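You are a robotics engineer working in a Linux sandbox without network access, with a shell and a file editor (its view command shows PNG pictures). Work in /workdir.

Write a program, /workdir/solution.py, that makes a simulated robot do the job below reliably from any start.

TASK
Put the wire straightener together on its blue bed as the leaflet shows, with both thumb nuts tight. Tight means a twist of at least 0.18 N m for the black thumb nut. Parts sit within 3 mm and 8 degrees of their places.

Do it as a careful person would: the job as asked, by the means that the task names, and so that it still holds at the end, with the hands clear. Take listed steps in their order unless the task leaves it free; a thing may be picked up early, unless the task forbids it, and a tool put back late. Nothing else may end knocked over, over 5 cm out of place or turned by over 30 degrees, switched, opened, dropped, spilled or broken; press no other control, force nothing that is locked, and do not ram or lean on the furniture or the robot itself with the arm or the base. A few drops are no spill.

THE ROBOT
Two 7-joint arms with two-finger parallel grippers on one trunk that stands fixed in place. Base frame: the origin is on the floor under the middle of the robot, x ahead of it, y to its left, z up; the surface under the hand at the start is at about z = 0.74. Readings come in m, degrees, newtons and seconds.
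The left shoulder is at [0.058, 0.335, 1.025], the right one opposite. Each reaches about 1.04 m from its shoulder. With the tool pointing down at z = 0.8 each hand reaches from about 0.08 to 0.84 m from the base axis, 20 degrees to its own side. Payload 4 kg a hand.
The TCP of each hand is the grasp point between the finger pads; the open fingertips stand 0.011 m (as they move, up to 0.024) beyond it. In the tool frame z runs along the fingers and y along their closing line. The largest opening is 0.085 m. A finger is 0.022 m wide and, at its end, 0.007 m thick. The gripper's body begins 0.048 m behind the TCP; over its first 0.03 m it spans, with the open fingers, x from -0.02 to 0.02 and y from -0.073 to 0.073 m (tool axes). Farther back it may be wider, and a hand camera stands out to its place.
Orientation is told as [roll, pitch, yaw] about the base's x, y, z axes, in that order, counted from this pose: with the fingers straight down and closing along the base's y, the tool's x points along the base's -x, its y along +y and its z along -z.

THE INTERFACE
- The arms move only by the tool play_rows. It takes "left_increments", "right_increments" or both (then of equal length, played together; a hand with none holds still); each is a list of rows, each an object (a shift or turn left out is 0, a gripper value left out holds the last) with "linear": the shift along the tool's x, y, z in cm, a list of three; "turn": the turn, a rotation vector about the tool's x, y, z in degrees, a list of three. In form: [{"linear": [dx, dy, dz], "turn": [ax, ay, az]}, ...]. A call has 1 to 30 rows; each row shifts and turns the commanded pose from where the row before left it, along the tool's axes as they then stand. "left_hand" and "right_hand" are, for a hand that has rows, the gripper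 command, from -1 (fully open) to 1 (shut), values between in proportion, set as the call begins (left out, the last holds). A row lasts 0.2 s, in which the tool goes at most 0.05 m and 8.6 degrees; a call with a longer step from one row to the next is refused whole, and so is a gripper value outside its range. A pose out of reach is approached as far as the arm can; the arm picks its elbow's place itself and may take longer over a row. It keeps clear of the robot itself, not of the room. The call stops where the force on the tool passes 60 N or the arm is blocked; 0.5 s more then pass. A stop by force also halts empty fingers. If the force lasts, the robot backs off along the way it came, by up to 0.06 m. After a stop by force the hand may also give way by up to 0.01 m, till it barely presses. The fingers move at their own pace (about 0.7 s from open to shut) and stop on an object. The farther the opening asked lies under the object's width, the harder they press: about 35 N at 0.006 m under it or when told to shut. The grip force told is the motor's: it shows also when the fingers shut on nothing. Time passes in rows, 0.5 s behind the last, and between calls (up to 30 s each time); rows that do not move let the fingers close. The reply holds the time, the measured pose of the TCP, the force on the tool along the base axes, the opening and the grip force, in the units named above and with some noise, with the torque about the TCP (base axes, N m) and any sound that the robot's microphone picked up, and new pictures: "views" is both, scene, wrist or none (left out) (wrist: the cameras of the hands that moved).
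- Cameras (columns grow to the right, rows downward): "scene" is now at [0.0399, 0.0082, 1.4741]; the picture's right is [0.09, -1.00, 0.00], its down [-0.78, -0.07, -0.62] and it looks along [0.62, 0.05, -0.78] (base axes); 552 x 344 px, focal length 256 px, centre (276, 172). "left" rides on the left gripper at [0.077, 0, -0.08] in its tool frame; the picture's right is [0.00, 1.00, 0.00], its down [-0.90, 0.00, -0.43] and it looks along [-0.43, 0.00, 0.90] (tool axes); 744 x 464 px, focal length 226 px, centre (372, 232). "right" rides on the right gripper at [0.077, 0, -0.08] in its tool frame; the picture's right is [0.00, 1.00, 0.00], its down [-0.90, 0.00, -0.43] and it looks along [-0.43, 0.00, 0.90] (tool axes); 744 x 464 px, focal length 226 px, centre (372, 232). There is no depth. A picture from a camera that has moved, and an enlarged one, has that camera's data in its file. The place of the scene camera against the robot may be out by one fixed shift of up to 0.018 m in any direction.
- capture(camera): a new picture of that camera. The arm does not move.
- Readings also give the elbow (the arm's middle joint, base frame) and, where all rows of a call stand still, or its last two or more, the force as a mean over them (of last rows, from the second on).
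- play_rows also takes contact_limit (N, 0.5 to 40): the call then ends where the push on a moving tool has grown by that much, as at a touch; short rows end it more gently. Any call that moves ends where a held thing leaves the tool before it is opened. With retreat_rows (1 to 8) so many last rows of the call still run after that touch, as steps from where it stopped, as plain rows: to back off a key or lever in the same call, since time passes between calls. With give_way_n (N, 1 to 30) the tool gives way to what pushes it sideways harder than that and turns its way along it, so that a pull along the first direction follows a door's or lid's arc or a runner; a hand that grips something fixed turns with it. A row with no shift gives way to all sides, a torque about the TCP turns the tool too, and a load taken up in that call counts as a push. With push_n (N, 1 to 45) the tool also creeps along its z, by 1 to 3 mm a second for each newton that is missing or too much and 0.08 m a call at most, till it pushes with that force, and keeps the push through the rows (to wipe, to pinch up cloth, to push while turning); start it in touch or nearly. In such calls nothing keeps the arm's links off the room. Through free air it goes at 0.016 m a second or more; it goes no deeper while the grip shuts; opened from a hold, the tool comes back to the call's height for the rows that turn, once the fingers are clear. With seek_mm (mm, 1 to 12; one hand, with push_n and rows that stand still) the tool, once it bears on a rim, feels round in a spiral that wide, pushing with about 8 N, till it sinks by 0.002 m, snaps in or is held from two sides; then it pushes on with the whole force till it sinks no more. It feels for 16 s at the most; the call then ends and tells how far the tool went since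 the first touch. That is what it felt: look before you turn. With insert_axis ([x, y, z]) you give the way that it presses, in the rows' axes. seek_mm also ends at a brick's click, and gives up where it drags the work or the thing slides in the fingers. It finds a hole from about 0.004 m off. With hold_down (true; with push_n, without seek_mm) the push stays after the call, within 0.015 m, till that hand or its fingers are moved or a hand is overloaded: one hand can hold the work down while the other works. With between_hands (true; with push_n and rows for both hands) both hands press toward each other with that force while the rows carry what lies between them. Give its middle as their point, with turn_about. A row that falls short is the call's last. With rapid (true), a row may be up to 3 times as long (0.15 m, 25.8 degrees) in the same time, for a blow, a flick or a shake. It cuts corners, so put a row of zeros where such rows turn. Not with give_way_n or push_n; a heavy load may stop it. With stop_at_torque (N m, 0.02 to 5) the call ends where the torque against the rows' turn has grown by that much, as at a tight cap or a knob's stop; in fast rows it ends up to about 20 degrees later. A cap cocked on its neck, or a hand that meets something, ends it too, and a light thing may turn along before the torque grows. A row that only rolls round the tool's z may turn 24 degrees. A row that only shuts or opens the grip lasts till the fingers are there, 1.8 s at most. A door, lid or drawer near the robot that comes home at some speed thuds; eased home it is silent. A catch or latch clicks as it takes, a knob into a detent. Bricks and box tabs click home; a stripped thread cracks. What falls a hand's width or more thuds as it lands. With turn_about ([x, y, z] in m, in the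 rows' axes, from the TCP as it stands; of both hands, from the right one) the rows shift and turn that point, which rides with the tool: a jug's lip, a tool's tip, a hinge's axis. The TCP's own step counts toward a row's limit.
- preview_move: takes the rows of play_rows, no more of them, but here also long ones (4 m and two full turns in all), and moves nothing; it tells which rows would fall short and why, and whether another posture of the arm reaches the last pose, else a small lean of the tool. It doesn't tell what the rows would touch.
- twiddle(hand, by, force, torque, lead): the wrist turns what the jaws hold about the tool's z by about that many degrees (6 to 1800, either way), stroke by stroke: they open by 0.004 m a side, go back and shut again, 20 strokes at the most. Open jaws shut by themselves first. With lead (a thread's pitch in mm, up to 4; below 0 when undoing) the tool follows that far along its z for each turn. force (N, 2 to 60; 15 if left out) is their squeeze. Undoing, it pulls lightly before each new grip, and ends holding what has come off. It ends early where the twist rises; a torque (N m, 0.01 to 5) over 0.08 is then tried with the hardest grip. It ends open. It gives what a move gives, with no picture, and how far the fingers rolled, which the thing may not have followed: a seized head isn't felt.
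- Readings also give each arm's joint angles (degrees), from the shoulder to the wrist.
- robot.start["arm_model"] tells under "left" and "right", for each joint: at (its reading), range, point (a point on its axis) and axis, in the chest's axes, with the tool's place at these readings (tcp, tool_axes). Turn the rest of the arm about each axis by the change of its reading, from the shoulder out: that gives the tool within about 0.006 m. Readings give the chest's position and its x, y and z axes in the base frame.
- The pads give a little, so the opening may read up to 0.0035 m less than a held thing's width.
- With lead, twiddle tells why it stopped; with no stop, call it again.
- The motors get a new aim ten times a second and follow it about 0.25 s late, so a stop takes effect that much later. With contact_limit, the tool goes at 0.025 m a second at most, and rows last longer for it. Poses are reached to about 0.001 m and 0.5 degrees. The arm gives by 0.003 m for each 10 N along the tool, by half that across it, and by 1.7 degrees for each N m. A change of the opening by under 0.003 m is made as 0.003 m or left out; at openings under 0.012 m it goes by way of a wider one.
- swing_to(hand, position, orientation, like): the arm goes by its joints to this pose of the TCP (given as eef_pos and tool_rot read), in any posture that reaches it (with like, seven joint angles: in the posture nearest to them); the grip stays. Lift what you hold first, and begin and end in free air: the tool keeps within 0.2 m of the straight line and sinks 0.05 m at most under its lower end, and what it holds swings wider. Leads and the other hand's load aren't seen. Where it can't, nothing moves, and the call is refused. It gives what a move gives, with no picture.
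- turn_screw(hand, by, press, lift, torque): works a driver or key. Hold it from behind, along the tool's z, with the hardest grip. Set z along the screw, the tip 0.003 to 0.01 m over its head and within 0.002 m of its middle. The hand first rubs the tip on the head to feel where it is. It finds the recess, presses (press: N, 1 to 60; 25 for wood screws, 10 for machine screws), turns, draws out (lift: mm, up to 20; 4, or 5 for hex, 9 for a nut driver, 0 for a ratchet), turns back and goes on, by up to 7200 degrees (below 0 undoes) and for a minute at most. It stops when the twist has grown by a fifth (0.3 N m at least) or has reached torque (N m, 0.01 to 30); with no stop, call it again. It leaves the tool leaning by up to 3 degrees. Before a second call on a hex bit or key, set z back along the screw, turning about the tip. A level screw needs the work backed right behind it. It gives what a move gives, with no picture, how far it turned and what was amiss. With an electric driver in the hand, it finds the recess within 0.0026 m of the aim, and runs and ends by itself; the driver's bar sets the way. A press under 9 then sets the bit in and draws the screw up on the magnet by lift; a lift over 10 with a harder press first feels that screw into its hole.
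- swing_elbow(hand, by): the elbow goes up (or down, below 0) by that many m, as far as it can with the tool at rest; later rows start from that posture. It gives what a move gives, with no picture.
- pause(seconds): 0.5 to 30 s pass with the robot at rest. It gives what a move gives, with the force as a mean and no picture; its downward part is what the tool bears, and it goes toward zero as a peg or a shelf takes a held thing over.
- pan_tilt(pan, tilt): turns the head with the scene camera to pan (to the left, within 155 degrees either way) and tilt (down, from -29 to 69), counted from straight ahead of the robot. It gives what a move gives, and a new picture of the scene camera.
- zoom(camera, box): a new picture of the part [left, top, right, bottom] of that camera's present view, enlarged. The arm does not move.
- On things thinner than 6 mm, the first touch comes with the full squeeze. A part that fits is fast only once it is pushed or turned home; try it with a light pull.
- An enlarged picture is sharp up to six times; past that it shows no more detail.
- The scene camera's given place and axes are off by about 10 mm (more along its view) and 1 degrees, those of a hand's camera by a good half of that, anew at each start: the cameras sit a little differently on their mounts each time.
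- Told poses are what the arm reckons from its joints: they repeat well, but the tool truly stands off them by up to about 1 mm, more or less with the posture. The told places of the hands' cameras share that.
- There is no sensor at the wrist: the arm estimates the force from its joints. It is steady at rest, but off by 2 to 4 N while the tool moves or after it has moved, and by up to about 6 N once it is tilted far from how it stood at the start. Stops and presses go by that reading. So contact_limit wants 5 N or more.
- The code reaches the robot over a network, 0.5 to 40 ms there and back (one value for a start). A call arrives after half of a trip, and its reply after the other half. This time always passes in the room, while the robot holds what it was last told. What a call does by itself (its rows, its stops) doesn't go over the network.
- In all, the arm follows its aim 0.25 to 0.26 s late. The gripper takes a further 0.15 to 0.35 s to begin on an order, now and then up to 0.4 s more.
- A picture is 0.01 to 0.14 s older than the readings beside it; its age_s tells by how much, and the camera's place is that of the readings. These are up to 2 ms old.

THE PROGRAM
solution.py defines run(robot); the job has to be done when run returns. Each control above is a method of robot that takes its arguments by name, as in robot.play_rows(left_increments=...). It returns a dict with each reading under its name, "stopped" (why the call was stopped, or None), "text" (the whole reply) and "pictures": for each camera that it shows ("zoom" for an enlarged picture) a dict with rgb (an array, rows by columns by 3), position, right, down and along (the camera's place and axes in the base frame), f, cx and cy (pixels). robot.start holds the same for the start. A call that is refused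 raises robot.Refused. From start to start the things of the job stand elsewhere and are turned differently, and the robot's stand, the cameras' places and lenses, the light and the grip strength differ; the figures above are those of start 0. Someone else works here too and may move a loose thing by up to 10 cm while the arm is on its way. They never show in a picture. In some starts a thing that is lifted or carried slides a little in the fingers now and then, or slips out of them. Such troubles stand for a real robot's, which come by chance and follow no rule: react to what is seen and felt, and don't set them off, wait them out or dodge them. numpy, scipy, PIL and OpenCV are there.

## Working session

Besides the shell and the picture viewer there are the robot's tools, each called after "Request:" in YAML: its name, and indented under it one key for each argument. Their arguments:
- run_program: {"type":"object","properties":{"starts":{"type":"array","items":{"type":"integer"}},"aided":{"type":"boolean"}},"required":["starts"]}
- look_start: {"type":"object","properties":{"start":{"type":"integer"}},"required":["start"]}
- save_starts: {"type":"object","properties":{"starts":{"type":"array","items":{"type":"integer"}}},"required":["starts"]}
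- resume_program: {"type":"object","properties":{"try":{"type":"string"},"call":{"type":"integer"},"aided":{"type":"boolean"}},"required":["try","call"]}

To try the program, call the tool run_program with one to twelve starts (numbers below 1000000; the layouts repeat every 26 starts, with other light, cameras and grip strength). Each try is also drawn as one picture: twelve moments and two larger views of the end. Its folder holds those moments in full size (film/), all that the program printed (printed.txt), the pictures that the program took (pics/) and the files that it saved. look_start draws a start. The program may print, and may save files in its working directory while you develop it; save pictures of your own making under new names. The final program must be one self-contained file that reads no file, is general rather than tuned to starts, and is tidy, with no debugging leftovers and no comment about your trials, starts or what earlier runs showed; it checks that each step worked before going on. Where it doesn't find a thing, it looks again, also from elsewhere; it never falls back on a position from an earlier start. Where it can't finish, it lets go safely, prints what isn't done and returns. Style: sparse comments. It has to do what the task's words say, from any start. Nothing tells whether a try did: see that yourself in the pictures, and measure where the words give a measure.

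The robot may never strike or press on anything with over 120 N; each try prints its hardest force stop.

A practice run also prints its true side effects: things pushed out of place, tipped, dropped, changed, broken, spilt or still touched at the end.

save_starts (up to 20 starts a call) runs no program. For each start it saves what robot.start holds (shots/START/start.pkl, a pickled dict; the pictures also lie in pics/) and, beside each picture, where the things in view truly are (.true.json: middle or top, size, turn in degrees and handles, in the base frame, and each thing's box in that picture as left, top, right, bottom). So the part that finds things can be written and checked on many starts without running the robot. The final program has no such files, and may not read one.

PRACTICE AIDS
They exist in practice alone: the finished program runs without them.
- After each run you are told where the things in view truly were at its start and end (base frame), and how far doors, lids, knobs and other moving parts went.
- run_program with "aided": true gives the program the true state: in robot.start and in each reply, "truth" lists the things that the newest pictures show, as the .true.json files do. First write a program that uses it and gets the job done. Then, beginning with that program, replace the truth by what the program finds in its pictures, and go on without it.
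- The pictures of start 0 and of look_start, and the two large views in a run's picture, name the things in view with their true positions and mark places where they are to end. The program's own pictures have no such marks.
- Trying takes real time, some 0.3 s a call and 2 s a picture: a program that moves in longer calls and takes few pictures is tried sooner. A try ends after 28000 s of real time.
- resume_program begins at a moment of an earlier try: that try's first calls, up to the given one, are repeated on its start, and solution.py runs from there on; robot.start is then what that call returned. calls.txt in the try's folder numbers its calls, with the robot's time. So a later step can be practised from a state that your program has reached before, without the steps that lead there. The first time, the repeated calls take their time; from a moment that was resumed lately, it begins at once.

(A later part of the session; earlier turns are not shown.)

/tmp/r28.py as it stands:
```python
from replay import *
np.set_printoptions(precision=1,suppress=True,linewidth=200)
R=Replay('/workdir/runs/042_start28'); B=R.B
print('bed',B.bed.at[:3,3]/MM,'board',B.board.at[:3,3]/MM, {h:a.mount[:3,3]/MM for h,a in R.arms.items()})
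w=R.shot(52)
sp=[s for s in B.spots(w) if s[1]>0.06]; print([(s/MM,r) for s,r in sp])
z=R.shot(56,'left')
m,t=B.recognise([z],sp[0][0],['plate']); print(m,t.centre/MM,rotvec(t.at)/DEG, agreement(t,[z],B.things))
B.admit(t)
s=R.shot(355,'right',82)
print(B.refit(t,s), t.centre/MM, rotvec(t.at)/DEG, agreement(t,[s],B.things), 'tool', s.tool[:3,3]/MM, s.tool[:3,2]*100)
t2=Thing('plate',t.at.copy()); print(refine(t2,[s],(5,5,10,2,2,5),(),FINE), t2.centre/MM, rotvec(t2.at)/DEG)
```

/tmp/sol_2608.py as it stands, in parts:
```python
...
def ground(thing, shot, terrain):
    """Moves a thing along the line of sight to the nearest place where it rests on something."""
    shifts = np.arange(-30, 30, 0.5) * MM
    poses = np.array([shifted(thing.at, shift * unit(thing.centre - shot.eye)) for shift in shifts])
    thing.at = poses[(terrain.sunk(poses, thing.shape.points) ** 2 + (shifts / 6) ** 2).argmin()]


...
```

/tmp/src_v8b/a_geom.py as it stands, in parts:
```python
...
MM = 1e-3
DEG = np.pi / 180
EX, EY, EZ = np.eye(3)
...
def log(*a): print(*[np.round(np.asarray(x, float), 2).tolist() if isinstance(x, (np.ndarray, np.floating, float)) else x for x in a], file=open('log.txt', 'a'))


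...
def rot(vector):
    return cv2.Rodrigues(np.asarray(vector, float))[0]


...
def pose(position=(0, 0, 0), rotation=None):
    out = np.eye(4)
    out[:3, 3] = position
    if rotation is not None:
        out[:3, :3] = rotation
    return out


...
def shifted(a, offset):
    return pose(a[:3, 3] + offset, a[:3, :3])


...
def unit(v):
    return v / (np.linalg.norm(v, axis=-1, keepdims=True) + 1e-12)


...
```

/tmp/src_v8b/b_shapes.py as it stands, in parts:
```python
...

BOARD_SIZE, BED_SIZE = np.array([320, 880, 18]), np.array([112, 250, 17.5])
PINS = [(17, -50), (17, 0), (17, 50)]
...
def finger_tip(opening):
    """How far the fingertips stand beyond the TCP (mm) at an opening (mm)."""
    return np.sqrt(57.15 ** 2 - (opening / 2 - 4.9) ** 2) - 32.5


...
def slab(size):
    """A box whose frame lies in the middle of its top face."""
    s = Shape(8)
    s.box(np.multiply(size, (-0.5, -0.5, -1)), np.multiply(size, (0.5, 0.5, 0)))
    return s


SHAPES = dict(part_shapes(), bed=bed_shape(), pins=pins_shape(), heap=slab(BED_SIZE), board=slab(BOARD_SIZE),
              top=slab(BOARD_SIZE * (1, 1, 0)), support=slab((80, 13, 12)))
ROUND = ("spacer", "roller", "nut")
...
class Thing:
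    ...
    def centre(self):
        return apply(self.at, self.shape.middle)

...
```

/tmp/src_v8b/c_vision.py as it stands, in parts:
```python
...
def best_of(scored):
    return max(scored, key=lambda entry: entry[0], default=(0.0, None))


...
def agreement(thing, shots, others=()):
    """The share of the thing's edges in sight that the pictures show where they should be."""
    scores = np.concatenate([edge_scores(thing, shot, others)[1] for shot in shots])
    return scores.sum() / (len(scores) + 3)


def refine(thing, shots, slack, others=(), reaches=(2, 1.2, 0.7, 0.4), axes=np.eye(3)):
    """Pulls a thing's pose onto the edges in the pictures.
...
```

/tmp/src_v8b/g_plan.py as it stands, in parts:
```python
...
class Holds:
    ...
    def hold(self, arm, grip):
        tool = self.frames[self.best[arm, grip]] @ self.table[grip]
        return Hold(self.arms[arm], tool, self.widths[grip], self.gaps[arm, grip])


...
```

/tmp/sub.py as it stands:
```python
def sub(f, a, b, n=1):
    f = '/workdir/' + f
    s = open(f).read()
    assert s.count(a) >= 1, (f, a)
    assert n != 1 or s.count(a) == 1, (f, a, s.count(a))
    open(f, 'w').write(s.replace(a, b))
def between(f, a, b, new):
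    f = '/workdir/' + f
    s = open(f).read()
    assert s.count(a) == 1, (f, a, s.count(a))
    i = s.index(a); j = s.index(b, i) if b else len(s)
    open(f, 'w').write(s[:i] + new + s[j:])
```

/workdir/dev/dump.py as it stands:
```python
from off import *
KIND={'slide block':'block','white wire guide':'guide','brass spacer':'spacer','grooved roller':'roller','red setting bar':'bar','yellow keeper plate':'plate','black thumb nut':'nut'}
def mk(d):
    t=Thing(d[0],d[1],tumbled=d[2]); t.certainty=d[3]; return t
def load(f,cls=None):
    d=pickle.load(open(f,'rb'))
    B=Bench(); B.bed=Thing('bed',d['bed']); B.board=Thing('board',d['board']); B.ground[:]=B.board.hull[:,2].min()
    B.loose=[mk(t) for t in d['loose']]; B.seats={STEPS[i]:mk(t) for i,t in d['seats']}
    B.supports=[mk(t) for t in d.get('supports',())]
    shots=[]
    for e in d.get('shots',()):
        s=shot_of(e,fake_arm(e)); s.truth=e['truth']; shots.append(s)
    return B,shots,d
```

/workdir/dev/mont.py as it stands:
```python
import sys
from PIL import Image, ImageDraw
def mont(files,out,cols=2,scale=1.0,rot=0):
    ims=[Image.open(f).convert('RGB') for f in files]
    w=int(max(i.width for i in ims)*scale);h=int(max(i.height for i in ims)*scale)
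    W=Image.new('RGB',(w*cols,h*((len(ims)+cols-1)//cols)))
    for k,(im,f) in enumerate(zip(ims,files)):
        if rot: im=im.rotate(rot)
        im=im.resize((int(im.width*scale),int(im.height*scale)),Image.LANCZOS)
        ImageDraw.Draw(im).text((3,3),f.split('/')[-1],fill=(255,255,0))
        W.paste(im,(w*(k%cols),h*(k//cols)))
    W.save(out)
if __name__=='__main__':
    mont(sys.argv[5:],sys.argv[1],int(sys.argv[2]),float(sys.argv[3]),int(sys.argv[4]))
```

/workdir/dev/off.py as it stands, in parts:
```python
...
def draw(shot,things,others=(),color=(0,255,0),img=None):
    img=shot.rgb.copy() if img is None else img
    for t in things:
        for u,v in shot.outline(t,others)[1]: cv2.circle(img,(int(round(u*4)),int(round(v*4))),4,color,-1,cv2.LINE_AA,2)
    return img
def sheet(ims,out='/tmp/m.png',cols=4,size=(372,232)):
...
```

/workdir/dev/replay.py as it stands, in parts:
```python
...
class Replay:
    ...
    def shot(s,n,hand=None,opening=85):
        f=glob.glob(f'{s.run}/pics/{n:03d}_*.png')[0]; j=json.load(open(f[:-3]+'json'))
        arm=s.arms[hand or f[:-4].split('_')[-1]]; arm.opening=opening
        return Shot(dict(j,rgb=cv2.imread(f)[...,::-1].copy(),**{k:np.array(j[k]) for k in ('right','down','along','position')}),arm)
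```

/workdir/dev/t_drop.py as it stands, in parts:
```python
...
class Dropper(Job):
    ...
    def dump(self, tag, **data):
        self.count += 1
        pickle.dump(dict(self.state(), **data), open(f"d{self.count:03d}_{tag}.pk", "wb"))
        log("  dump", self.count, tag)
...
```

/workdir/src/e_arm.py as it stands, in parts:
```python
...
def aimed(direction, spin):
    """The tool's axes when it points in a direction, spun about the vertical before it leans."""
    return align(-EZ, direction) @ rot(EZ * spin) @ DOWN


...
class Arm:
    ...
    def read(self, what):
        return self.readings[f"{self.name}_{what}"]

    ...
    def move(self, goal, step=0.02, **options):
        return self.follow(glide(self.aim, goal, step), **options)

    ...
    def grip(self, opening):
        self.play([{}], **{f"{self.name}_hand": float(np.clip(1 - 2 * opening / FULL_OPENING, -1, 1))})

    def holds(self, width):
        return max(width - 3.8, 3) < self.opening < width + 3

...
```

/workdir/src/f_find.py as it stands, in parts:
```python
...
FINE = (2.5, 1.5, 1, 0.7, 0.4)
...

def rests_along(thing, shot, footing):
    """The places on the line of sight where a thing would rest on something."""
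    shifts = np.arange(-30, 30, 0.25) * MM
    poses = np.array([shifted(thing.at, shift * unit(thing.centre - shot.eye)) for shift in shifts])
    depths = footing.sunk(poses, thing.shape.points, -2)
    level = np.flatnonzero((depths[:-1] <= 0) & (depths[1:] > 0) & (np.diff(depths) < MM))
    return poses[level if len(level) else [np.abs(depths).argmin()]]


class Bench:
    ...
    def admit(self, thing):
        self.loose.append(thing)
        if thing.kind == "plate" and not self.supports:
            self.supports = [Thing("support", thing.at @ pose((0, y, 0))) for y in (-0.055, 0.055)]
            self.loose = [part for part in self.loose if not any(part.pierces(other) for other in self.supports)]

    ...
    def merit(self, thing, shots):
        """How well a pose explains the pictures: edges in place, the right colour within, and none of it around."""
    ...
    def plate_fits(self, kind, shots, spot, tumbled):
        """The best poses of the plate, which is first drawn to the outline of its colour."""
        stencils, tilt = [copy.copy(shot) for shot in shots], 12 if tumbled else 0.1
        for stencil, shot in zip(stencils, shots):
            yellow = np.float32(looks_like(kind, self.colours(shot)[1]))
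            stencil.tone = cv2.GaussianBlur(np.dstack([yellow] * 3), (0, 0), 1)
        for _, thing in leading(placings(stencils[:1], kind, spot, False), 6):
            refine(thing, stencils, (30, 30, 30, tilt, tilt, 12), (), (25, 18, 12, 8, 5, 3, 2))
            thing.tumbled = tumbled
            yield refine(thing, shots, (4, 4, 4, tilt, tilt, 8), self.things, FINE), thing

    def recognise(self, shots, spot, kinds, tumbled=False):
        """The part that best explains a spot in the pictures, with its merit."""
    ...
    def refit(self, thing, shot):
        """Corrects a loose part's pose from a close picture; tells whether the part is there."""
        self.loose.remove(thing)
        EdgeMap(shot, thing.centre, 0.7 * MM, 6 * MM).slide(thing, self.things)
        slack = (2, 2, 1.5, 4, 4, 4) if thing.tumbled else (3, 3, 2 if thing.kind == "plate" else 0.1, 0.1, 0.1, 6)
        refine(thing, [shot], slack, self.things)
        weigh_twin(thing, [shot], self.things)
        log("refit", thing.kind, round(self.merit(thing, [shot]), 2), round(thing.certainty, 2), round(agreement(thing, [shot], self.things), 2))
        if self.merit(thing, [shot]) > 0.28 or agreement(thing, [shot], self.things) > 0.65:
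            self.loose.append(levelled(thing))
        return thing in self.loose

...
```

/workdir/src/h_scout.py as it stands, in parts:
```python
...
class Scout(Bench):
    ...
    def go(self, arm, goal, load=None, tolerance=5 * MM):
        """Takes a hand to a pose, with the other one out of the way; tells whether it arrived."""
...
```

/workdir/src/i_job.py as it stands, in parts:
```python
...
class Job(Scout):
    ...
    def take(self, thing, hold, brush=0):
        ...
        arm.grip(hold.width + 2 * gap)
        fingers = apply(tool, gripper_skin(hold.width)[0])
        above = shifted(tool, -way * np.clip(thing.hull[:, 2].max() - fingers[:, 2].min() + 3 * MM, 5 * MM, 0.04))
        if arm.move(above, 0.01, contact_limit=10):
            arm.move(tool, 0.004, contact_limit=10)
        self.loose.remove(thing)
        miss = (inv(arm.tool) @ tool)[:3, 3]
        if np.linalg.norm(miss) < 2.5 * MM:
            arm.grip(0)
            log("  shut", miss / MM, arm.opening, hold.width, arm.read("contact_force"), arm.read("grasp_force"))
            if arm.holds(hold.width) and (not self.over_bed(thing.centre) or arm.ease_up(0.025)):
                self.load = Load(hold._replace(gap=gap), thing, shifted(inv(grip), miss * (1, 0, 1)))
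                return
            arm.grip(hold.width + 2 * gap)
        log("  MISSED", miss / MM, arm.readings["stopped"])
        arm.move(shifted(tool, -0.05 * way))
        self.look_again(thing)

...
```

View /tmp/m.png

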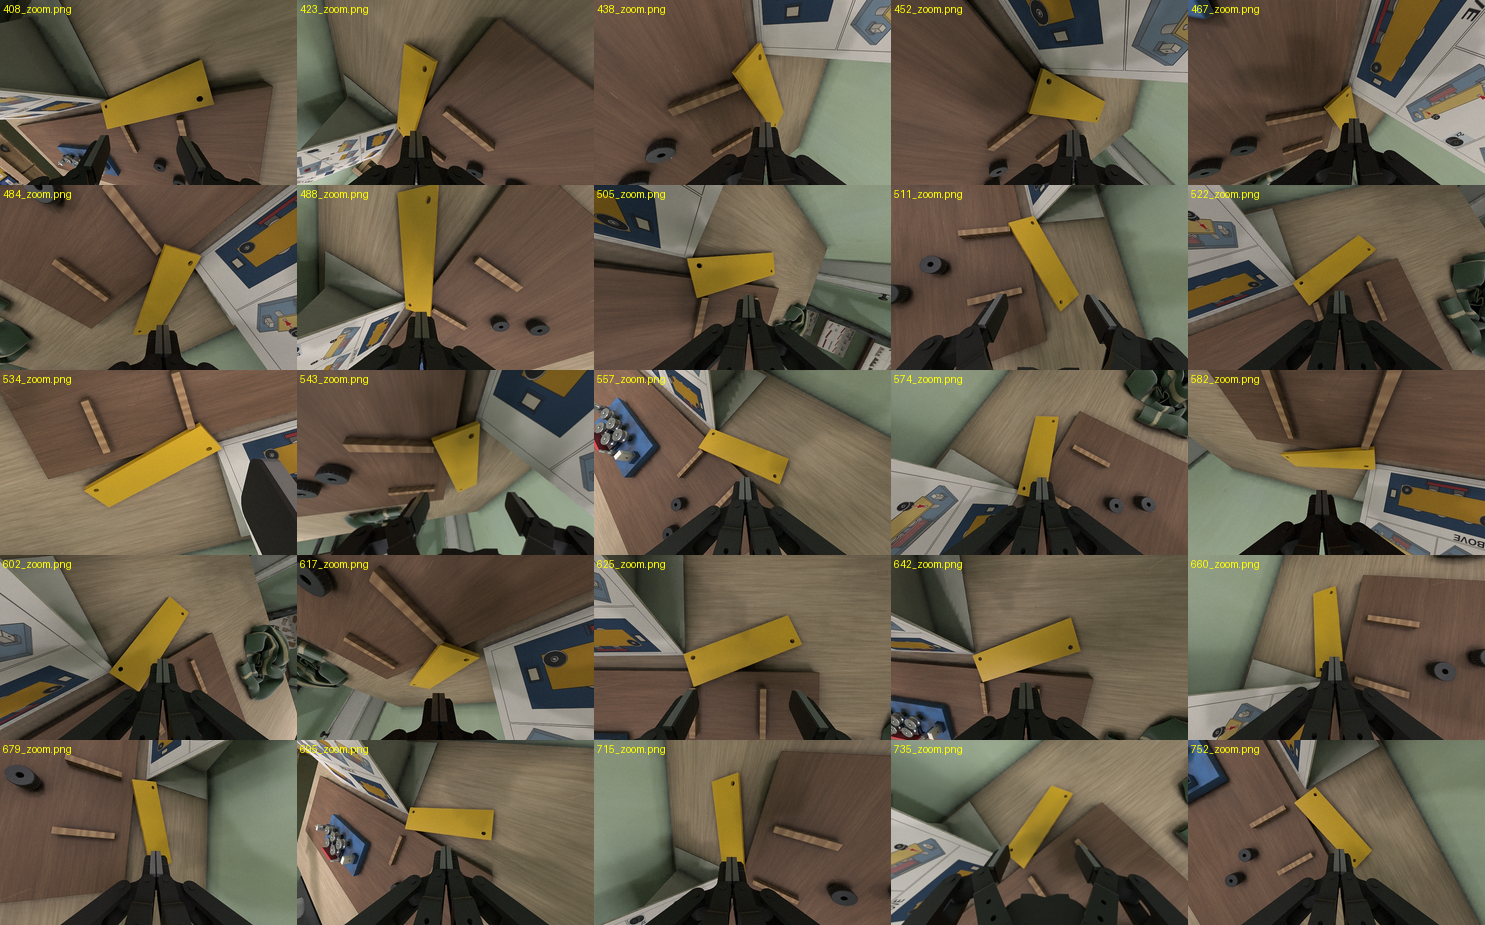

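```bash
cd /workdir; cat > /tmp/collect.py <<'EOF'
from dump import *
out=[]
for f in sorted(glob.glob('/workdir/runs/0[23]*/d*_refit.pk')):
    d=pickle.load(open(f,'rb'))
    if d['loose'][d['thing']][0]=='plate': out.append(f)
print(len(out)); print(' '.join(o.split('runs/')[1] for o in out))
sc=[]
for run in sorted(glob.glob('/workdir/runs/0[23]*')):
    fs=sorted(glob.glob(run+'/d*.pk'))
    prev=None
    for f in fs:
        d=pickle.load(open(f,'rb'))
        has=any(t[0]=='plate' for t in d['loose'])
        if has and prev and not prevhas and ('scan' in prev or 'study' in prev): sc.append(prev); print(prev.split('runs/')[1], [np.round(t[1][:3,3]/MM,1).tolist() for t in d['loose'] if t[0]=='plate'], round(d['board'][2,3]/MM,1))
        prev,prevhas=f,has
pickle.dump((out,sc),open('/tmp/plates.pk','wb'))
EOF
time /tmp/py /tmp/collect.py
```

```text
8
032_start14/d056_refit.pk 032_start17/d052_refit.pk 032_start18/d105_refit.pk 032_start19/d050_refit.pk 033_start18/d094_refit.pk 036_start36/d080_refit.pk 036_start37/d063_refit.pk 036_start44/d060_refit.pk
024_start11/d060_study.pk [[738.3, 53.4, 766.8]] 757.4
024_start11/d063_study.pk [[738.5, 53.4, 766.8]] 757.4
024_start11/d066_study.pk [[737.8, 53.5, 766.7]] 757.4
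024_start11/d069_study.pk [[737.7, 53.5, 766.6]] 757.4
024_start11/d072_study.pk [[737.7, 53.5, 767.0]] 757.4
024_start11/d075_study.pk [[737.6, 53.6, 766.7]] 757.4
024_start11/d078_study.pk [[737.8, 53.6, 766.6]] 757.4
024_start11/d081_study.pk [[737.7, 53.7, 766.4]] 757.4
024_start11/d084_study.pk [[737.8, 53.3, 766.8]] 757.4
024_start11/d087_study.pk [[737.4, 53.8, 766.5]] 757.4
024_start11/d090_study.pk [[737.6, 53.6, 766.6]] 757.4
024_start11/d093_study.pk [[737.5, 53.6, 766.4]] 757.4
024_start11/d096_study.pk [[737.7, 53.7, 766.7]] 757.4
024_start11/d099_study.pk [[737.6, 53.6, 766.6]] 757.4
024_start11/d102_study.pk [[737.5, 53.5, 766.4]] 757.4
024_start11/d105_study.pk [[737.6, 53.5, 766.5]] 757.4
024_start11/d108_study.pk [[737.5, 53.5, 766.8]] 757.4
024_start11/d111_study.pk [[737.8, 53.6, 766.7]] 757.4
024_start11/d114_study.pk [[737.7, 53.6, 766.6]] 757.4
025_start11/d003_study.pk [[740.2, 53.7, 758.4]] 757.4
025_start11/d006_study.pk [[740.0, 53.6, 758.4]] 757.4
025_start11/d009_study.pk [[740.1, 53.7, 758.0]] 757.4
025_start11/d012_study.pk [[740.0, 53.7, 758.2]] 757.4
025_start11/d015_study.pk [[740.2, 53.9, 758.2]] 757.4
025_start11/d018_study.pk [[740.2, 53.8, 758.3]] 757.4
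025_start11/d021_study.pk [[740.2, 53.6, 758.4]] 757.4
025_start11/d024_study.pk [[740.0, 53.7, 758.2]] 757.4
025_start11/d027_study.pk [[740.2, 53.7, 758.0]] 757.4
025_start11/d030_study.pk [[740.2, 53.6, 758.1]] 757.4
025_start11/d033_study.pk [[740.1, 53.8, 758.4]] 757.4
025_start11/d036_study.pk [[740.1, 53.7, 758.4]] 757.4
025_start11/d039_study.pk [[740.1, 53.7, 758.6]] 757.4
025_start11/d042_study.pk [[740.1, 53.7, 758.4]] 757.4
025_start11/d045_study.pk [[740.0, 53.8, 758.5]] 757.4
025_start11/d048_study.pk [[740.0, 53.7, 757.8]] 757.4
025_start11/d051_study.pk [[740.0, 53.7, 758.0]] 757.4
025_start11/d054_study.pk [[740.5, 54.2, 758.0]] 757.4
025_start11/d057_study.pk [[740.1, 53.8, 758.3]] 757.4
026_start11/d003_study.pk [[740.0, 53.7, 758.4]] 757.4
027_start11/d003_study.pk [[740.7, 53.9, 758.4]] 757.4
027_start11/d006_study.pk [[750.6, 48.2, 758.3]] 757.4
028_start1/d022_study.pk [[833.5, -226.1, 769.8]] 757.6
028_start1/d027_study.pk [[833.0, -223.6, 770.1]] 757.6
028_start1/d032_study.pk [[833.4, -221.3, 770.4]] 757.6
028_start1/d037_study.pk [[832.8, -218.6, 770.1]] 757.6
028_start1/d042_study.pk [[837.8, -209.1, 770.1]] 757.6
028_start1/d047_study.pk [[839.8, -202.7, 770.7]] 757.6
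028_start1/d053_study.pk [[863.6, -202.6, 757.7]] 757.6
028_start1/d065_study.pk [[863.3, -202.9, 759.5]] 757.6
028_start1/d068_study.pk [[860.2, -181.7, 758.7]] 757.6
028_start1/d073_study.pk [[869.9, -185.9, 732.5]] 757.6
028_start1/d079_study.pk [[860.9, -183.4, 759.4]] 757.6
028_start1/d083_study.pk [[862.0, -183.5, 756.6]] 757.6
028_start10/d053_study.pk [[828.1, -228.1, 769.9]] 756.9
028_start10/d097_study.pk [[795.8, -227.7, 770.0]] 756.9
032_start14/d022_scan.pk [[749.8, -279.9, 770.3]] 757.3
032_start17/d023_scan.pk [[750.3, -280.8, 770.7]] 756.9
032_start18/d017_scan.pk [[748.4, -280.5, 771.6]] 757.3
032_start19/d019_scan.pk [[700.0, -229.2, 770.2]] 757.2
033_start18/d017_scan.pk [[748.0, -280.6, 771.3]] 757.4
036_start23/d019_scan.pk [[749.2, -229.0, 771.9]] 757.5
036_start34/d019_scan.pk [[750.4, -329.5, 769.9]] 757.1
036_start36/d020_scan.pk [[798.5, -230.1, 769.9]] 757.7
036_start37/d019_scan.pk [[749.5, -181.1, 770.9]] 757.9
036_start44/d021_scan.pk [[748.3, -279.7, 770.5]] 757.1
036_start47/d020_scan.pk [[749.8, -328.5, 770.4]] 756.9
real	0m31.972s
user	0m2.890s
sys	0m20.745s
```

```bash
cd /workdir; python3 - <<'EOF'
exec(open('/tmp/sub.py').read())
sub('src/f_find.py', '''def rests_along(thing, shot, footing):
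''', '''def refine_range(thing, shots, slack, others):
    """Refines a large part from several distances, as its upper and lower edges are easily taken for one another."""
    start, sight, tries = thing.at, unit(thing.centre - shots[0].eye), []
    for farther in (0, -4, 4, -8, 8, -13, 13):
        thing.at = shifted(start, sight * farther * MM)
        tries.append((refine(thing, shots, slack, others, FINE), thing.at))
    score, thing.at = best_of(tries)
    return score


def rests_along(thing, shot, footing):
''')
sub('src/f_find.py', "            yield refine(thing, shots, (4, 4, 4, tilt, tilt, 8), self.things, FINE), thing\n",
 "            yield refine_range(thing, shots, (4, 4, 4, tilt, tilt, 8), self.things), thing\n")
sub('src/f_find.py', """        slack = (2, 2, 1.5, 4, 4, 4) if thing.tumbled else (3, 3, 2 if thing.kind == "plate" else 0.1, 0.1, 0.1, 6)
        refine(thing, [shot], slack, self.things)
""", """        slack = (2, 2, 1.5, 4, 4, 4) if thing.tumbled else (3, 3, 4 if thing.kind == "plate" else 0.1, 0.1, 0.1, 6)
        (refine_range if thing.kind == "plate" else refine)(thing, [shot], slack, self.things)
""")
EOF
cat > /tmp/tplate.py <<'EOF'
from replay import *
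import time
np.set_printoptions(precision=1,suppress=True,linewidth=200)
refits,scans=pickle.load(open('/tmp/plates.pk','rb'))
for f in scans:
    if 'scan' not in f: continue
    B,shots,d=load(f); t0=time.time()
    m,t=B.recognise(shots,d['spot'],['plate'])
    print(f.split('runs/')[1], round(m,2), t.centre/MM, 'over board', round((t.centre[2]-B.board.at[2,3])/MM,1), round(time.time()-t0,1))
rng=np.random.default_rng(0)
for f in refits:
    res=[]
    for dz in (0,-10,-6,6,10):
        B,shots,d=load(f); t=B.loose[d['thing']]
        t.at=shifted(t.at,np.array([-.5,.6,1])*dz*MM)
        ok=B.refit(t,shots[0]); res.append((ok,round((t.centre[2]-B.board.at[2,3])/MM,1),round(agreement(t,shots,B.things),2)))
    print(f.split('runs/')[1], t.centre/MM, [(bool(a),float(b),float(c)) for a,b,c in res])
EOF
/tmp/py /tmp/tplate.py; /tmp/py /tmp/r28.py
```

```text
032_start14/d022_scan.pk 0.95 [ 749.9 -279.8  773.1] over board 15.9 3.9
032_start17/d023_scan.pk 0.78 [ 750.2 -280.8  773.8] over board 16.9 3.7
032_start18/d017_scan.pk 0.89 [ 748.5 -280.5  774.3] over board 17.0 3.6
032_start19/d019_scan.pk 0.91 [ 700.1 -229.2  772.8] over board 15.6 3.4
033_start18/d017_scan.pk 0.9 [ 748.1 -280.6  774.1] over board 16.7 2.9
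036_start23/d019_scan.pk 0.68 [ 749.3 -229.   774.5] over board 17.0 3.8
036_start34/d019_scan.pk 0.93 [ 750.5 -329.5  772.6] over board 15.5 3.7
036_start36/d020_scan.pk 0.96 [ 798.6 -230.1  772.9] over board 15.2 3.6
036_start37/d019_scan.pk 0.94 [ 749.7 -181.1  773.5] over board 15.6 3.3
036_start44/d021_scan.pk 0.94 [ 748.4 -279.7  773.2] over board 16.1 3.2
036_start47/d020_scan.pk 0.95 [ 750.  -328.5  773.1] over board 16.2 3.3
032_start14/d056_refit.pk [ 750.3 -277.7  774. ] [(True, 15.7, 0.93), (True, 15.7, 0.93), (True, 15.7, 0.93), (True, 15.7, 0.93), (True, 16.8, 0.75)]
032_start17/d052_refit.pk [ 750.9 -277.9  774.2] [(True, 16.3, 0.89), (True, 16.3, 0.89), (True, 16.3, 0.89), (True, 16.3, 0.89), (True, 17.3, 0.7)]
032_start18/d105_refit.pk [ 749.7 -278.2  774.4] [(True, 16.2, 0.89), (True, 16.2, 0.89), (True, 16.2, 0.89), (True, 16.2, 0.89), (True, 17.1, 0.76)]
032_start19/d050_refit.pk [ 700.5 -229.5  772.9] [(True, 15.7, 0.96), (True, 15.7, 0.96), (True, 15.7, 0.96), (True, 15.7, 0.96), (True, 15.7, 0.96)]
033_start18/d094_refit.pk [ 749.1 -277.4  774.4] [(True, 15.9, 0.89), (True, 16.0, 0.89), (True, 16.0, 0.89), (True, 15.9, 0.89), (True, 17.0, 0.69)]
036_start36/d080_refit.pk [ 799.  -227.7  775.1] [(True, 15.3, 0.96), (True, 15.3, 0.96), (True, 15.3, 0.96), (True, 15.3, 0.96), (True, 17.4, 0.68)]
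036_start37/d063_refit.pk [ 750.  -180.   774.1] [(True, 15.4, 0.96), (True, 15.4, 0.96), (True, 15.4, 0.96), (True, 15.4, 0.96), (True, 16.2, 0.81)]
036_start44/d060_refit.pk [ 749.7 -278.2  773.9] [(True, 15.8, 0.89), (True, 15.8, 0.89), (True, 15.8, 0.89), (True, 15.8, 0.89), (True, 16.8, 0.78)]
bed [605.   60.1 774.1] board [604.5  60.5 756.6] {'left': array([-2.5,  7. , -0.8]), 'right': array([-2.4, -2.2,  9.3])}
[(array([ 702.5, -240.4,  763.9]), np.float64(0.1068983369700066)), (array([723.5, -70.9, 763.9]), np.float64(0.06537584244446686))]
0.6311961490790754 [ 696.1 -223.1  779.6] [   0.    0. -180.] 0.6392578313974956
True [ 699.8 -229.7  772.4] [ -0.    0.  179.9] 0.940458803139551 tool [ 695.1 -222.1  848. ] [   0.4   -0.2 -100. ]
0.9499683022748434 [ 699.8 -229.6  772.5] [  0.2   0.3 179.9]
```

```bash
cd /workdir; cat > /tmp/r28b.py <<'EOF'
from replay import *
np.set_printoptions(precision=1,suppress=True,linewidth=200)
R=Replay('/workdir/runs/042_start28'); B=R.B
z=R.shot(56,'left')
a=Thing('plate',pose((.6961,-.2231,.7766),rot(EZ*np.pi))); b=Thing('plate',pose((.6998,-.2297,.7695),rot(EZ*np.pi)))
for f in range(-4,20,2):
    t=Thing('plate',shifted(a.at,unit(a.centre-z.eye)*f*MM)); s0=agreement(t,[z],B.things)
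    print(f, round(s0,2), round(refine(t,[z],(4,4,4,.1,.1,8),B.things,FINE),2), t.centre/MM)
print(agreement(b,[z],B.things), z.f)
ims=[draw(z,[t],B.things)[110:370,230:510] for t in (a,b)]
sheet(ims,cols=2,size=(700,650))
EOF
/tmp/py /tmp/r28b.py
```

```text
-4 0.54 0.64 [ 695.9 -222.8  779.8]
-2 0.61 0.63 [ 696.  -223.   779.7]
0 0.63 0.63 [ 696.  -223.   779.6]
2 0.61 0.63 [ 696.1 -223.1  779.5]
4 0.57 0.64 [ 696.2 -223.3  779.3]
6 0.53 0.72 [ 698.8 -229.   773.8]
8 0.5 0.72 [ 698.9 -229.1  773.7]
10 0.52 0.72 [ 698.9 -229.1  773.7]
12 0.53 0.72 [ 698.9 -229.2  773.6]
14 0.56 0.72 [ 699.  -229.2  773.5]
16 0.55 0.72 [ 699.  -229.3  773.4]
18 0.51 0.72 [ 699.1 -229.4  773.3]
0.658917222304955 428.9
```

View /tmp/m.png

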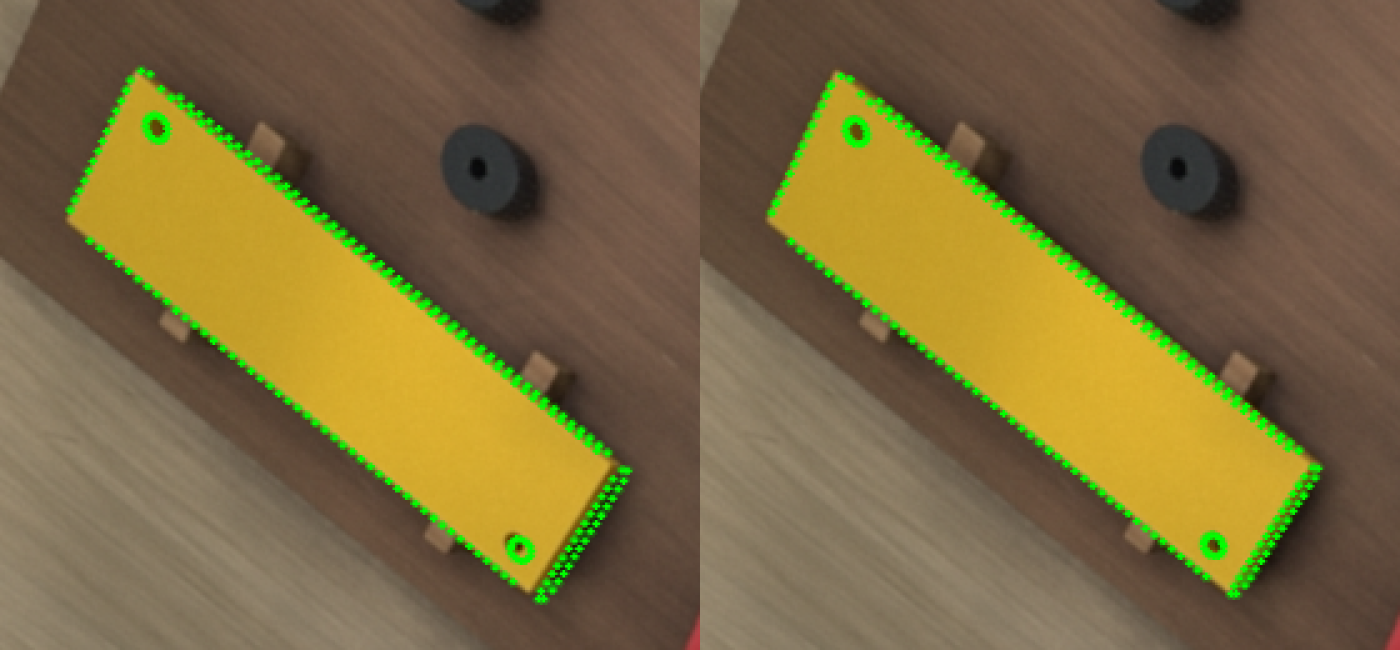

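```bash
cd /workdir; cat > /tmp/r28c.py <<'EOF'
from replay import *
np.set_printoptions(precision=1,suppress=True,linewidth=200)
R=Replay('/workdir/runs/042_start28'); B=R.B
z=R.shot(56,'left'); spot=np.array([.7025,-.2404,.7639])
rr=refine_range
def refine_range(thing,*a):
    print('start',thing.centre/MM,end=' '); return rr(thing,*a)
import off
off.refine_range=refine_range
for s,t in B.plate_fits('plate',[z],spot,False): print(round(s,2),t.centre/MM,round(B.merit(t,[z]),2))
EOF
/tmp/py /tmp/r28c.py
```

```text
start [ 693.  -217.6  786.6] 0.64 [ 696.1 -223.2  779.5] 0.63
start [ 693.  -217.6  786.6] 0.64 [ 696.1 -223.2  779.5] 0.63
start [ 693.  -217.6  786.6] 0.64 [ 695.9 -222.8  779.9] 0.63
start [ 693.  -217.6  786.6] 0.64 [ 695.9 -222.8  779.9] 0.63
start [ 693.  -217.6  786.6] 0.64 [ 695.9 -222.8  779.9] 0.63
start [ 693.  -217.6  786.6] 0.64 [ 695.9 -222.8  779.9] 0.63
```

```bash
cd /workdir; python3 - <<'EOF'
exec(open('/tmp/sub.py').read())
between('src/f_find.py', '''    start, sight, tries = thing.at, unit(''', '''def rests_along''', '''    start, sight, tries = thing.at, thing.centre - shots[0].eye, []
    for farther in np.linspace(-0.07, 0.07, 9):
        thing.at = shifted(start, sight * farther)
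        tries.append((refine(thing, shots, slack, others, FINE), thing.at))
    thing.at = best_of(tries)[1]
    return refine(thing, shots, slack, others, FINE)


''')
sub('src/f_find.py', """            self.supports = [Thing("support", thing.at @ pose((0, y, 0))) for y in (-0.055, 0.055)]
""", """            excess = max(thing.at[2, 3] - self.board.at[2, 3] - SUPPORT_SIZE[2] * MM, 0)
            self.supports = [Thing("support", thing.at @ pose((0, y, -excess))) for y in (-0.055, 0.055)]
""")
sub('src/b_shapes.py', "BOARD_SIZE, BED_SIZE = np.array([320, 880, 18]), np.array([112, 250, 17.5])", "BOARD_SIZE, BED_SIZE, SUPPORT_SIZE = np.array([[320, 880, 18], [112, 250, 17.5], [80, 13, 12]])")
sub('src/b_shapes.py', "slab((80, 13, 12))", "slab(SUPPORT_SIZE)")
sub('src/i_job.py', """            arm.grip(0)
            log("  shut",""", """            arm.grip(hold.width - 12 if hold.width > 40 else 0)  # so that a miss doesn't sweep a wide part away
            log("  shut",""")
EOF
sed -n '/^def refine_range/,/^def rests_along/p' src/f_find.py; /tmp/py /tmp/tplate.py; /tmp/py /tmp/r28.py
```

```text
def refine_range(thing, shots, slack, others):
    """Refines a large part from several distances, as its upper and lower edges are easily taken for one another."""
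    start, sight, tries = thing.at, thing.centre - shots[0].eye, []
    for farther in np.linspace(-0.07, 0.07, 9):
        thing.at = shifted(start, sight * farther)
        tries.append((refine(thing, shots, slack, others, FINE), thing.at))
    thing.at = best_of(tries)[1]
    return refine(thing, shots, slack, others, FINE)


def rests_along(thing, shot, footing):
032_start14/d022_scan.pk 0.95 [ 749.9 -279.8  773.1] over board 15.9 4.8
032_start17/d023_scan.pk 0.76 [ 750.4 -280.8  773.5] over board 16.5 4.5
032_start18/d017_scan.pk 0.88 [ 748.5 -280.5  774.4] over board 17.0 4.0
032_start19/d019_scan.pk 0.92 [ 700.1 -229.2  772.9] over board 15.8 3.8
033_start18/d017_scan.pk 0.9 [ 748.1 -280.6  774.1] over board 16.7 3.7
036_start23/d019_scan.pk 0.68 [ 749.3 -229.   774.6] over board 17.2 3.6
036_start34/d019_scan.pk 0.93 [ 750.5 -329.5  772.7] over board 15.6 3.6
036_start36/d020_scan.pk 0.96 [ 798.6 -230.1  772.8] over board 15.1 3.7
036_start37/d019_scan.pk 0.93 [ 749.6 -181.1  773.7] over board 15.7 4.3
036_start44/d021_scan.pk 0.94 [ 748.4 -279.7  773.4] over board 16.3 4.4
036_start47/d020_scan.pk 0.95 [ 749.9 -328.5  773.2] over board 16.3 4.5
032_start14/d056_refit.pk [ 750.3 -277.8  774.1] [(True, 15.7, 0.93), (True, 15.7, 0.93), (True, 15.7, 0.93), (True, 15.7, 0.93), (True, 16.8, 0.76)]
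032_start17/d052_refit.pk [ 750.9 -280.6  773.2] [(True, 16.3, 0.89), (True, 16.3, 0.89), (True, 16.3, 0.89), (True, 16.3, 0.89), (True, 16.3, 0.89)]
032_start18/d105_refit.pk [ 749.7 -278.7  774.3] [(True, 16.2, 0.89), (True, 16.2, 0.89), (True, 16.2, 0.89), (True, 16.2, 0.89), (True, 17.0, 0.78)]
032_start19/d050_refit.pk [ 700.5 -229.5  772.9] [(True, 15.7, 0.96), (True, 15.7, 0.96), (True, 15.7, 0.96), (True, 15.7, 0.96), (True, 15.7, 0.96)]
033_start18/d094_refit.pk [ 749.1 -278.6  774.3] [(True, 16.0, 0.89), (True, 16.0, 0.89), (True, 16.0, 0.89), (True, 16.9, 0.79), (True, 16.9, 0.79)]
036_start36/d080_refit.pk [ 798.9 -225.3  773.1] [(True, 15.3, 0.96), (True, 15.3, 0.96), (True, 15.3, 0.96), (True, 15.3, 0.96), (True, 15.4, 0.66)]
036_start37/d063_refit.pk [ 750.  -180.9  773.3] [(True, 15.4, 0.96), (True, 15.4, 0.96), (True, 15.4, 0.96), (True, 15.4, 0.96), (True, 15.4, 0.96)]
036_start44/d060_refit.pk [ 749.7 -278.8  773.6] [(True, 15.8, 0.9), (True, 15.8, 0.9), (True, 15.8, 0.9), (True, 15.8, 0.9), (True, 16.5, 0.78)]
bed [605.   60.1 774.1] board [604.5  60.5 756.6] {'left': array([-2.5,  7. , -0.8]), 'right': array([-2.4, -2.2,  9.3])}
[(array([ 702.5, -240.4,  763.9]), np.float64(0.1068983369700066)), (array([723.5, -70.9, 763.9]), np.float64(0.06537584244446686))]
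0.7157324236106395 [ 698.9 -229.   773.8] [   0.1    0.  -180. ] 0.7234479034153332
True [ 699.8 -229.6  772.4] [ -0.1   0.  179.9] 0.9467413631637578 tool [ 695.1 -222.1  848. ] [   0.4   -0.2 -100. ]
0.949934416893648 [ 699.8 -229.6  772.5] [  0.2   0.3 179.9]
```

```bash
cd /workdir; python3 - <<'EOF'
exec(open('/tmp/sub.py').read())
between('src/f_find.py', '''def refine_range(thing''', '''def rests_along''', '''def refine_plate(thing, shots, slack, others):
    """Refines from several distances and lengthwise shifts, as upper and lower edges are easily mixed up."""
    for way in (0.07 * (thing.centre - shots[0].eye), 6 * MM * thing.at[:3, 1]):
        trials = [Thing(thing.kind, shifted(thing.at, way * share)) for share in np.linspace(-1, 1, 9)]
        thing.at = best_of((refine(trial, shots, slack, others, FINE), trial) for trial in trials)[1].at
    return refine(thing, shots, slack, others, FINE)


''')
s=open('src/f_find.py').read().replace('refine_range','refine_plate'); open('src/f_find.py','w').write(s)
EOF
/tmp/py /tmp/tplate.py; /tmp/py /tmp/r28.py
cat > /tmp/t_grip.py <<'EOF'


def run(robot):
    job = Job(robot)
    job.ground[:] = 0.76
    arm = job.arms[1]
    tool = pose((0.75, -0.23, 0.773 + 0.003 - 0.006 + 0.001 + finger_tip(56) * MM), aimed(rot(EY * -10 * DEG * 0) @ -EZ, -90 * DEG))
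    job.go(arm, shifted(tool, 0.05 * EZ))
    arm.grip(68)
    arm.move(tool, 0.004, contact_limit=10)
    for opening in (44, 0, 68, 44):
        arm.grip(opening)
        log(opening, arm.opening, arm.read("grasp_force"), arm.readings["time"])
    arm.move(shifted(tool, 0.03 * EZ))
    log(arm.opening, arm.read("grasp_force"))
    arm.move(tool, 0.004, contact_limit=10)
    arm.grip(68)
    arm.move(shifted(tool, 0.05 * EZ))
    arm.grip(44)
    log("empty", arm.opening, arm.read("grasp_force"), arm.holds(56))
EOF
./build.sh /tmp/t_grip.py
```

```text
032_start14/d022_scan.pk 0.95 [ 749.9 -279.8  773.1] over board 15.9 7.0
032_start17/d023_scan.pk 0.76 [ 750.4 -280.8  773.4] over board 16.5 7.0
032_start18/d017_scan.pk 0.89 [ 748.5 -280.5  774.4] over board 17.0 7.1
032_start19/d019_scan.pk 0.92 [ 700.1 -229.2  772.9] over board 15.7 7.5
033_start18/d017_scan.pk 0.9 [ 748.1 -280.6  774.1] over board 16.7 6.6
036_start23/d019_scan.pk 0.67 [ 749.3 -229.   774.7] over board 17.2 6.6
036_start34/d019_scan.pk 0.93 [ 750.5 -329.5  772.7] over board 15.6 6.8
036_start36/d020_scan.pk 0.96 [ 798.6 -230.1  772.8] over board 15.1 7.4
036_start37/d019_scan.pk 0.94 [ 749.6 -181.1  773.7] over board 15.7 6.8
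036_start44/d021_scan.pk 0.94 [ 748.3 -279.7  773.4] over board 16.3 7.4
036_start47/d020_scan.pk 0.95 [ 749.9 -328.5  773.2] over board 16.3 7.4
032_start14/d056_refit.pk [ 750.3 -280.1  772.9] [(True, 15.7, 0.93), (True, 15.7, 0.93), (True, 15.7, 0.93), (True, 15.7, 0.93), (True, 15.6, 0.93)]
032_start17/d052_refit.pk [ 750.9 -280.6  773.2] [(True, 16.3, 0.89), (True, 16.3, 0.89), (True, 16.3, 0.89), (True, 16.3, 0.89), (True, 16.3, 0.89)]
032_start18/d105_refit.pk [ 749.6 -280.3  773.5] [(True, 16.2, 0.89), (True, 16.2, 0.89), (True, 16.2, 0.89), (True, 16.2, 0.89), (True, 16.2, 0.89)]
032_start19/d050_refit.pk [ 700.5 -229.5  772.9] [(True, 15.7, 0.96), (True, 15.7, 0.96), (True, 15.7, 0.96), (True, 15.7, 0.96), (True, 15.7, 0.96)]
033_start18/d094_refit.pk [ 749.1 -280.6  773.3] [(True, 16.0, 0.89), (True, 16.0, 0.89), (True, 16.0, 0.89), (True, 15.9, 0.89), (True, 15.9, 0.89)]
036_start36/d080_refit.pk [ 799.  -229.9  773. ] [(True, 15.3, 0.96), (True, 15.3, 0.96), (True, 15.3, 0.96), (True, 15.3, 0.96), (True, 15.3, 0.96)]
036_start37/d063_refit.pk [ 750.  -180.9  773.3] [(True, 15.4, 0.96), (True, 15.4, 0.96), (True, 15.4, 0.96), (True, 15.4, 0.96), (True, 15.4, 0.96)]
036_start44/d060_refit.pk [ 749.7 -280.2  772.9] [(True, 15.9, 0.9), (True, 15.9, 0.9), (True, 15.9, 0.9), (True, 15.9, 0.9), (True, 15.8, 0.89)]
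bed [605.   60.1 774.1] board [604.5  60.5 756.6] {'left': array([-2.5,  7. , -0.8]), 'right': array([-2.4, -2.2,  9.3])}
[(array([ 702.5, -240.4,  763.9]), np.float64(0.1068983369700066)), (array([723.5, -70.9, 763.9]), np.float64(0.06537584244446686))]
0.7159587333377471 [ 698.9 -229.1  773.7] [-0.  -0.1  0. ] 0.7236766527247089
True [ 699.8 -229.6  772.4] [-0.1 -0.  -0.1] 0.9474197072257347 tool [ 695.1 -222.1  848. ] [   0.4   -0.2 -100. ]
0.9499629109582968 [ 699.8 -229.6  772.5] [-0.2  0.1 -0.1]
```

Request:
run_program:
  starts: [3]
  aided: true

```text
start 3: the program ran to its end; ended at 22 s after 13 calls; force stops 0; side effects: none; picture: runs/043_start3/film.png
truly, at the start (base frame, m): slide block middle [0.563, 0.057, 0.771], turned 28.0 degrees; white wire guide middle [0.574, 0.126, 0.773], turned 145.0 degrees; slide block middle [0.581, 0.291, 0.771], turned 85.0 degrees; white wire guide middle [0.563, -0.13, 0.773], turned -35.0 degrees; brass spacer middle [0.75, 0.235, 0.763], turned -79.0 degrees; brass spacer middle [0.685, 0.321, 0.763], turned 86.0 degrees; brass spacer middle [0.765, 0.342, 0.763], turned -64.0 degrees; grooved roller middle [0.763, 0.165, 0.765], turned -130.0 degrees; grooved roller middle [0.827, 0.336, 0.755], turned 94.0 degrees; grooved roller middle [0.745, 0.437, 0.765], turned -81.0 degrees; grooved roller middle [0.798, 0.455, 0.765], turned 141.0 degrees; grooved roller middle [0.639, 0.456, 0.765], turned 35.0 degrees; red setting bar middle [0.772, 0.094, 0.771], turned 55.0 degrees; yellow keeper plate middle [0.75, -0.23, 0.773], turned -90.0 degrees; black thumb nut middle [0.651, -0.237, 0.766], turned 0.0 degrees; black thumb nut middle [0.642, -0.369, 0.766], turned -145.0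 degrees
truly, at the end (base frame, m): slide block middle [0.563, 0.057, 0.771], turned 28.0 degrees; white wire guide middle [0.574, 0.126, 0.773], turned 145.0 degrees; slide block middle [0.581, 0.291, 0.771], turned 85.0 degrees; white wire guide middle [0.563, -0.13, 0.773], turned -35.0 degrees; brass spacer middle [0.75, 0.235, 0.763], turned -79.0 degrees; brass spacer middle [0.685, 0.321, 0.763], turned 86.0 degrees; brass spacer middle [0.765, 0.342, 0.763], turned -64.0 degrees; grooved roller middle [0.763, 0.165, 0.765], turned -130.0 degrees; grooved roller middle [0.827, 0.336, 0.755], turned 94.0 degrees; grooved roller middle [0.745, 0.437, 0.765], turned -81.0 degrees; grooved roller middle [0.798, 0.455, 0.765], turned 141.0 degrees; grooved roller middle [0.639, 0.456, 0.765], turned 35.0 degrees; red setting bar middle [0.772, 0.094, 0.771], turned 55.0 degrees; yellow keeper plate middle [0.751, -0.23, 0.773], turned -90.0 degrees; black thumb nut middle [0.651, -0.237, 0.766], turned 0.0 degrees; black thumb nut middle [0.642, -0.369, 0.766], turned -145.0 degrees
```

```bash
cd /workdir; cat $(ls -d runs/*_start3 | tail -1)/log.txt
```

```text
44 56.0 26.8 11.8
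0 56.0 27.0 12.5
68 68.5 0.0 13.6
44 56.0 26.5 15.1
56.0 26.9
empty 43.5 0.1 False
```

```bash
cd /workdir/runs/042_start31/pics; ls *.png | wc -l; python3 /workdir/dev/mont.py /tmp/m.png 12 0.17 0 $(ls *.png | awk -F_ '$1>=50' | head -240)
```

```text
258
```

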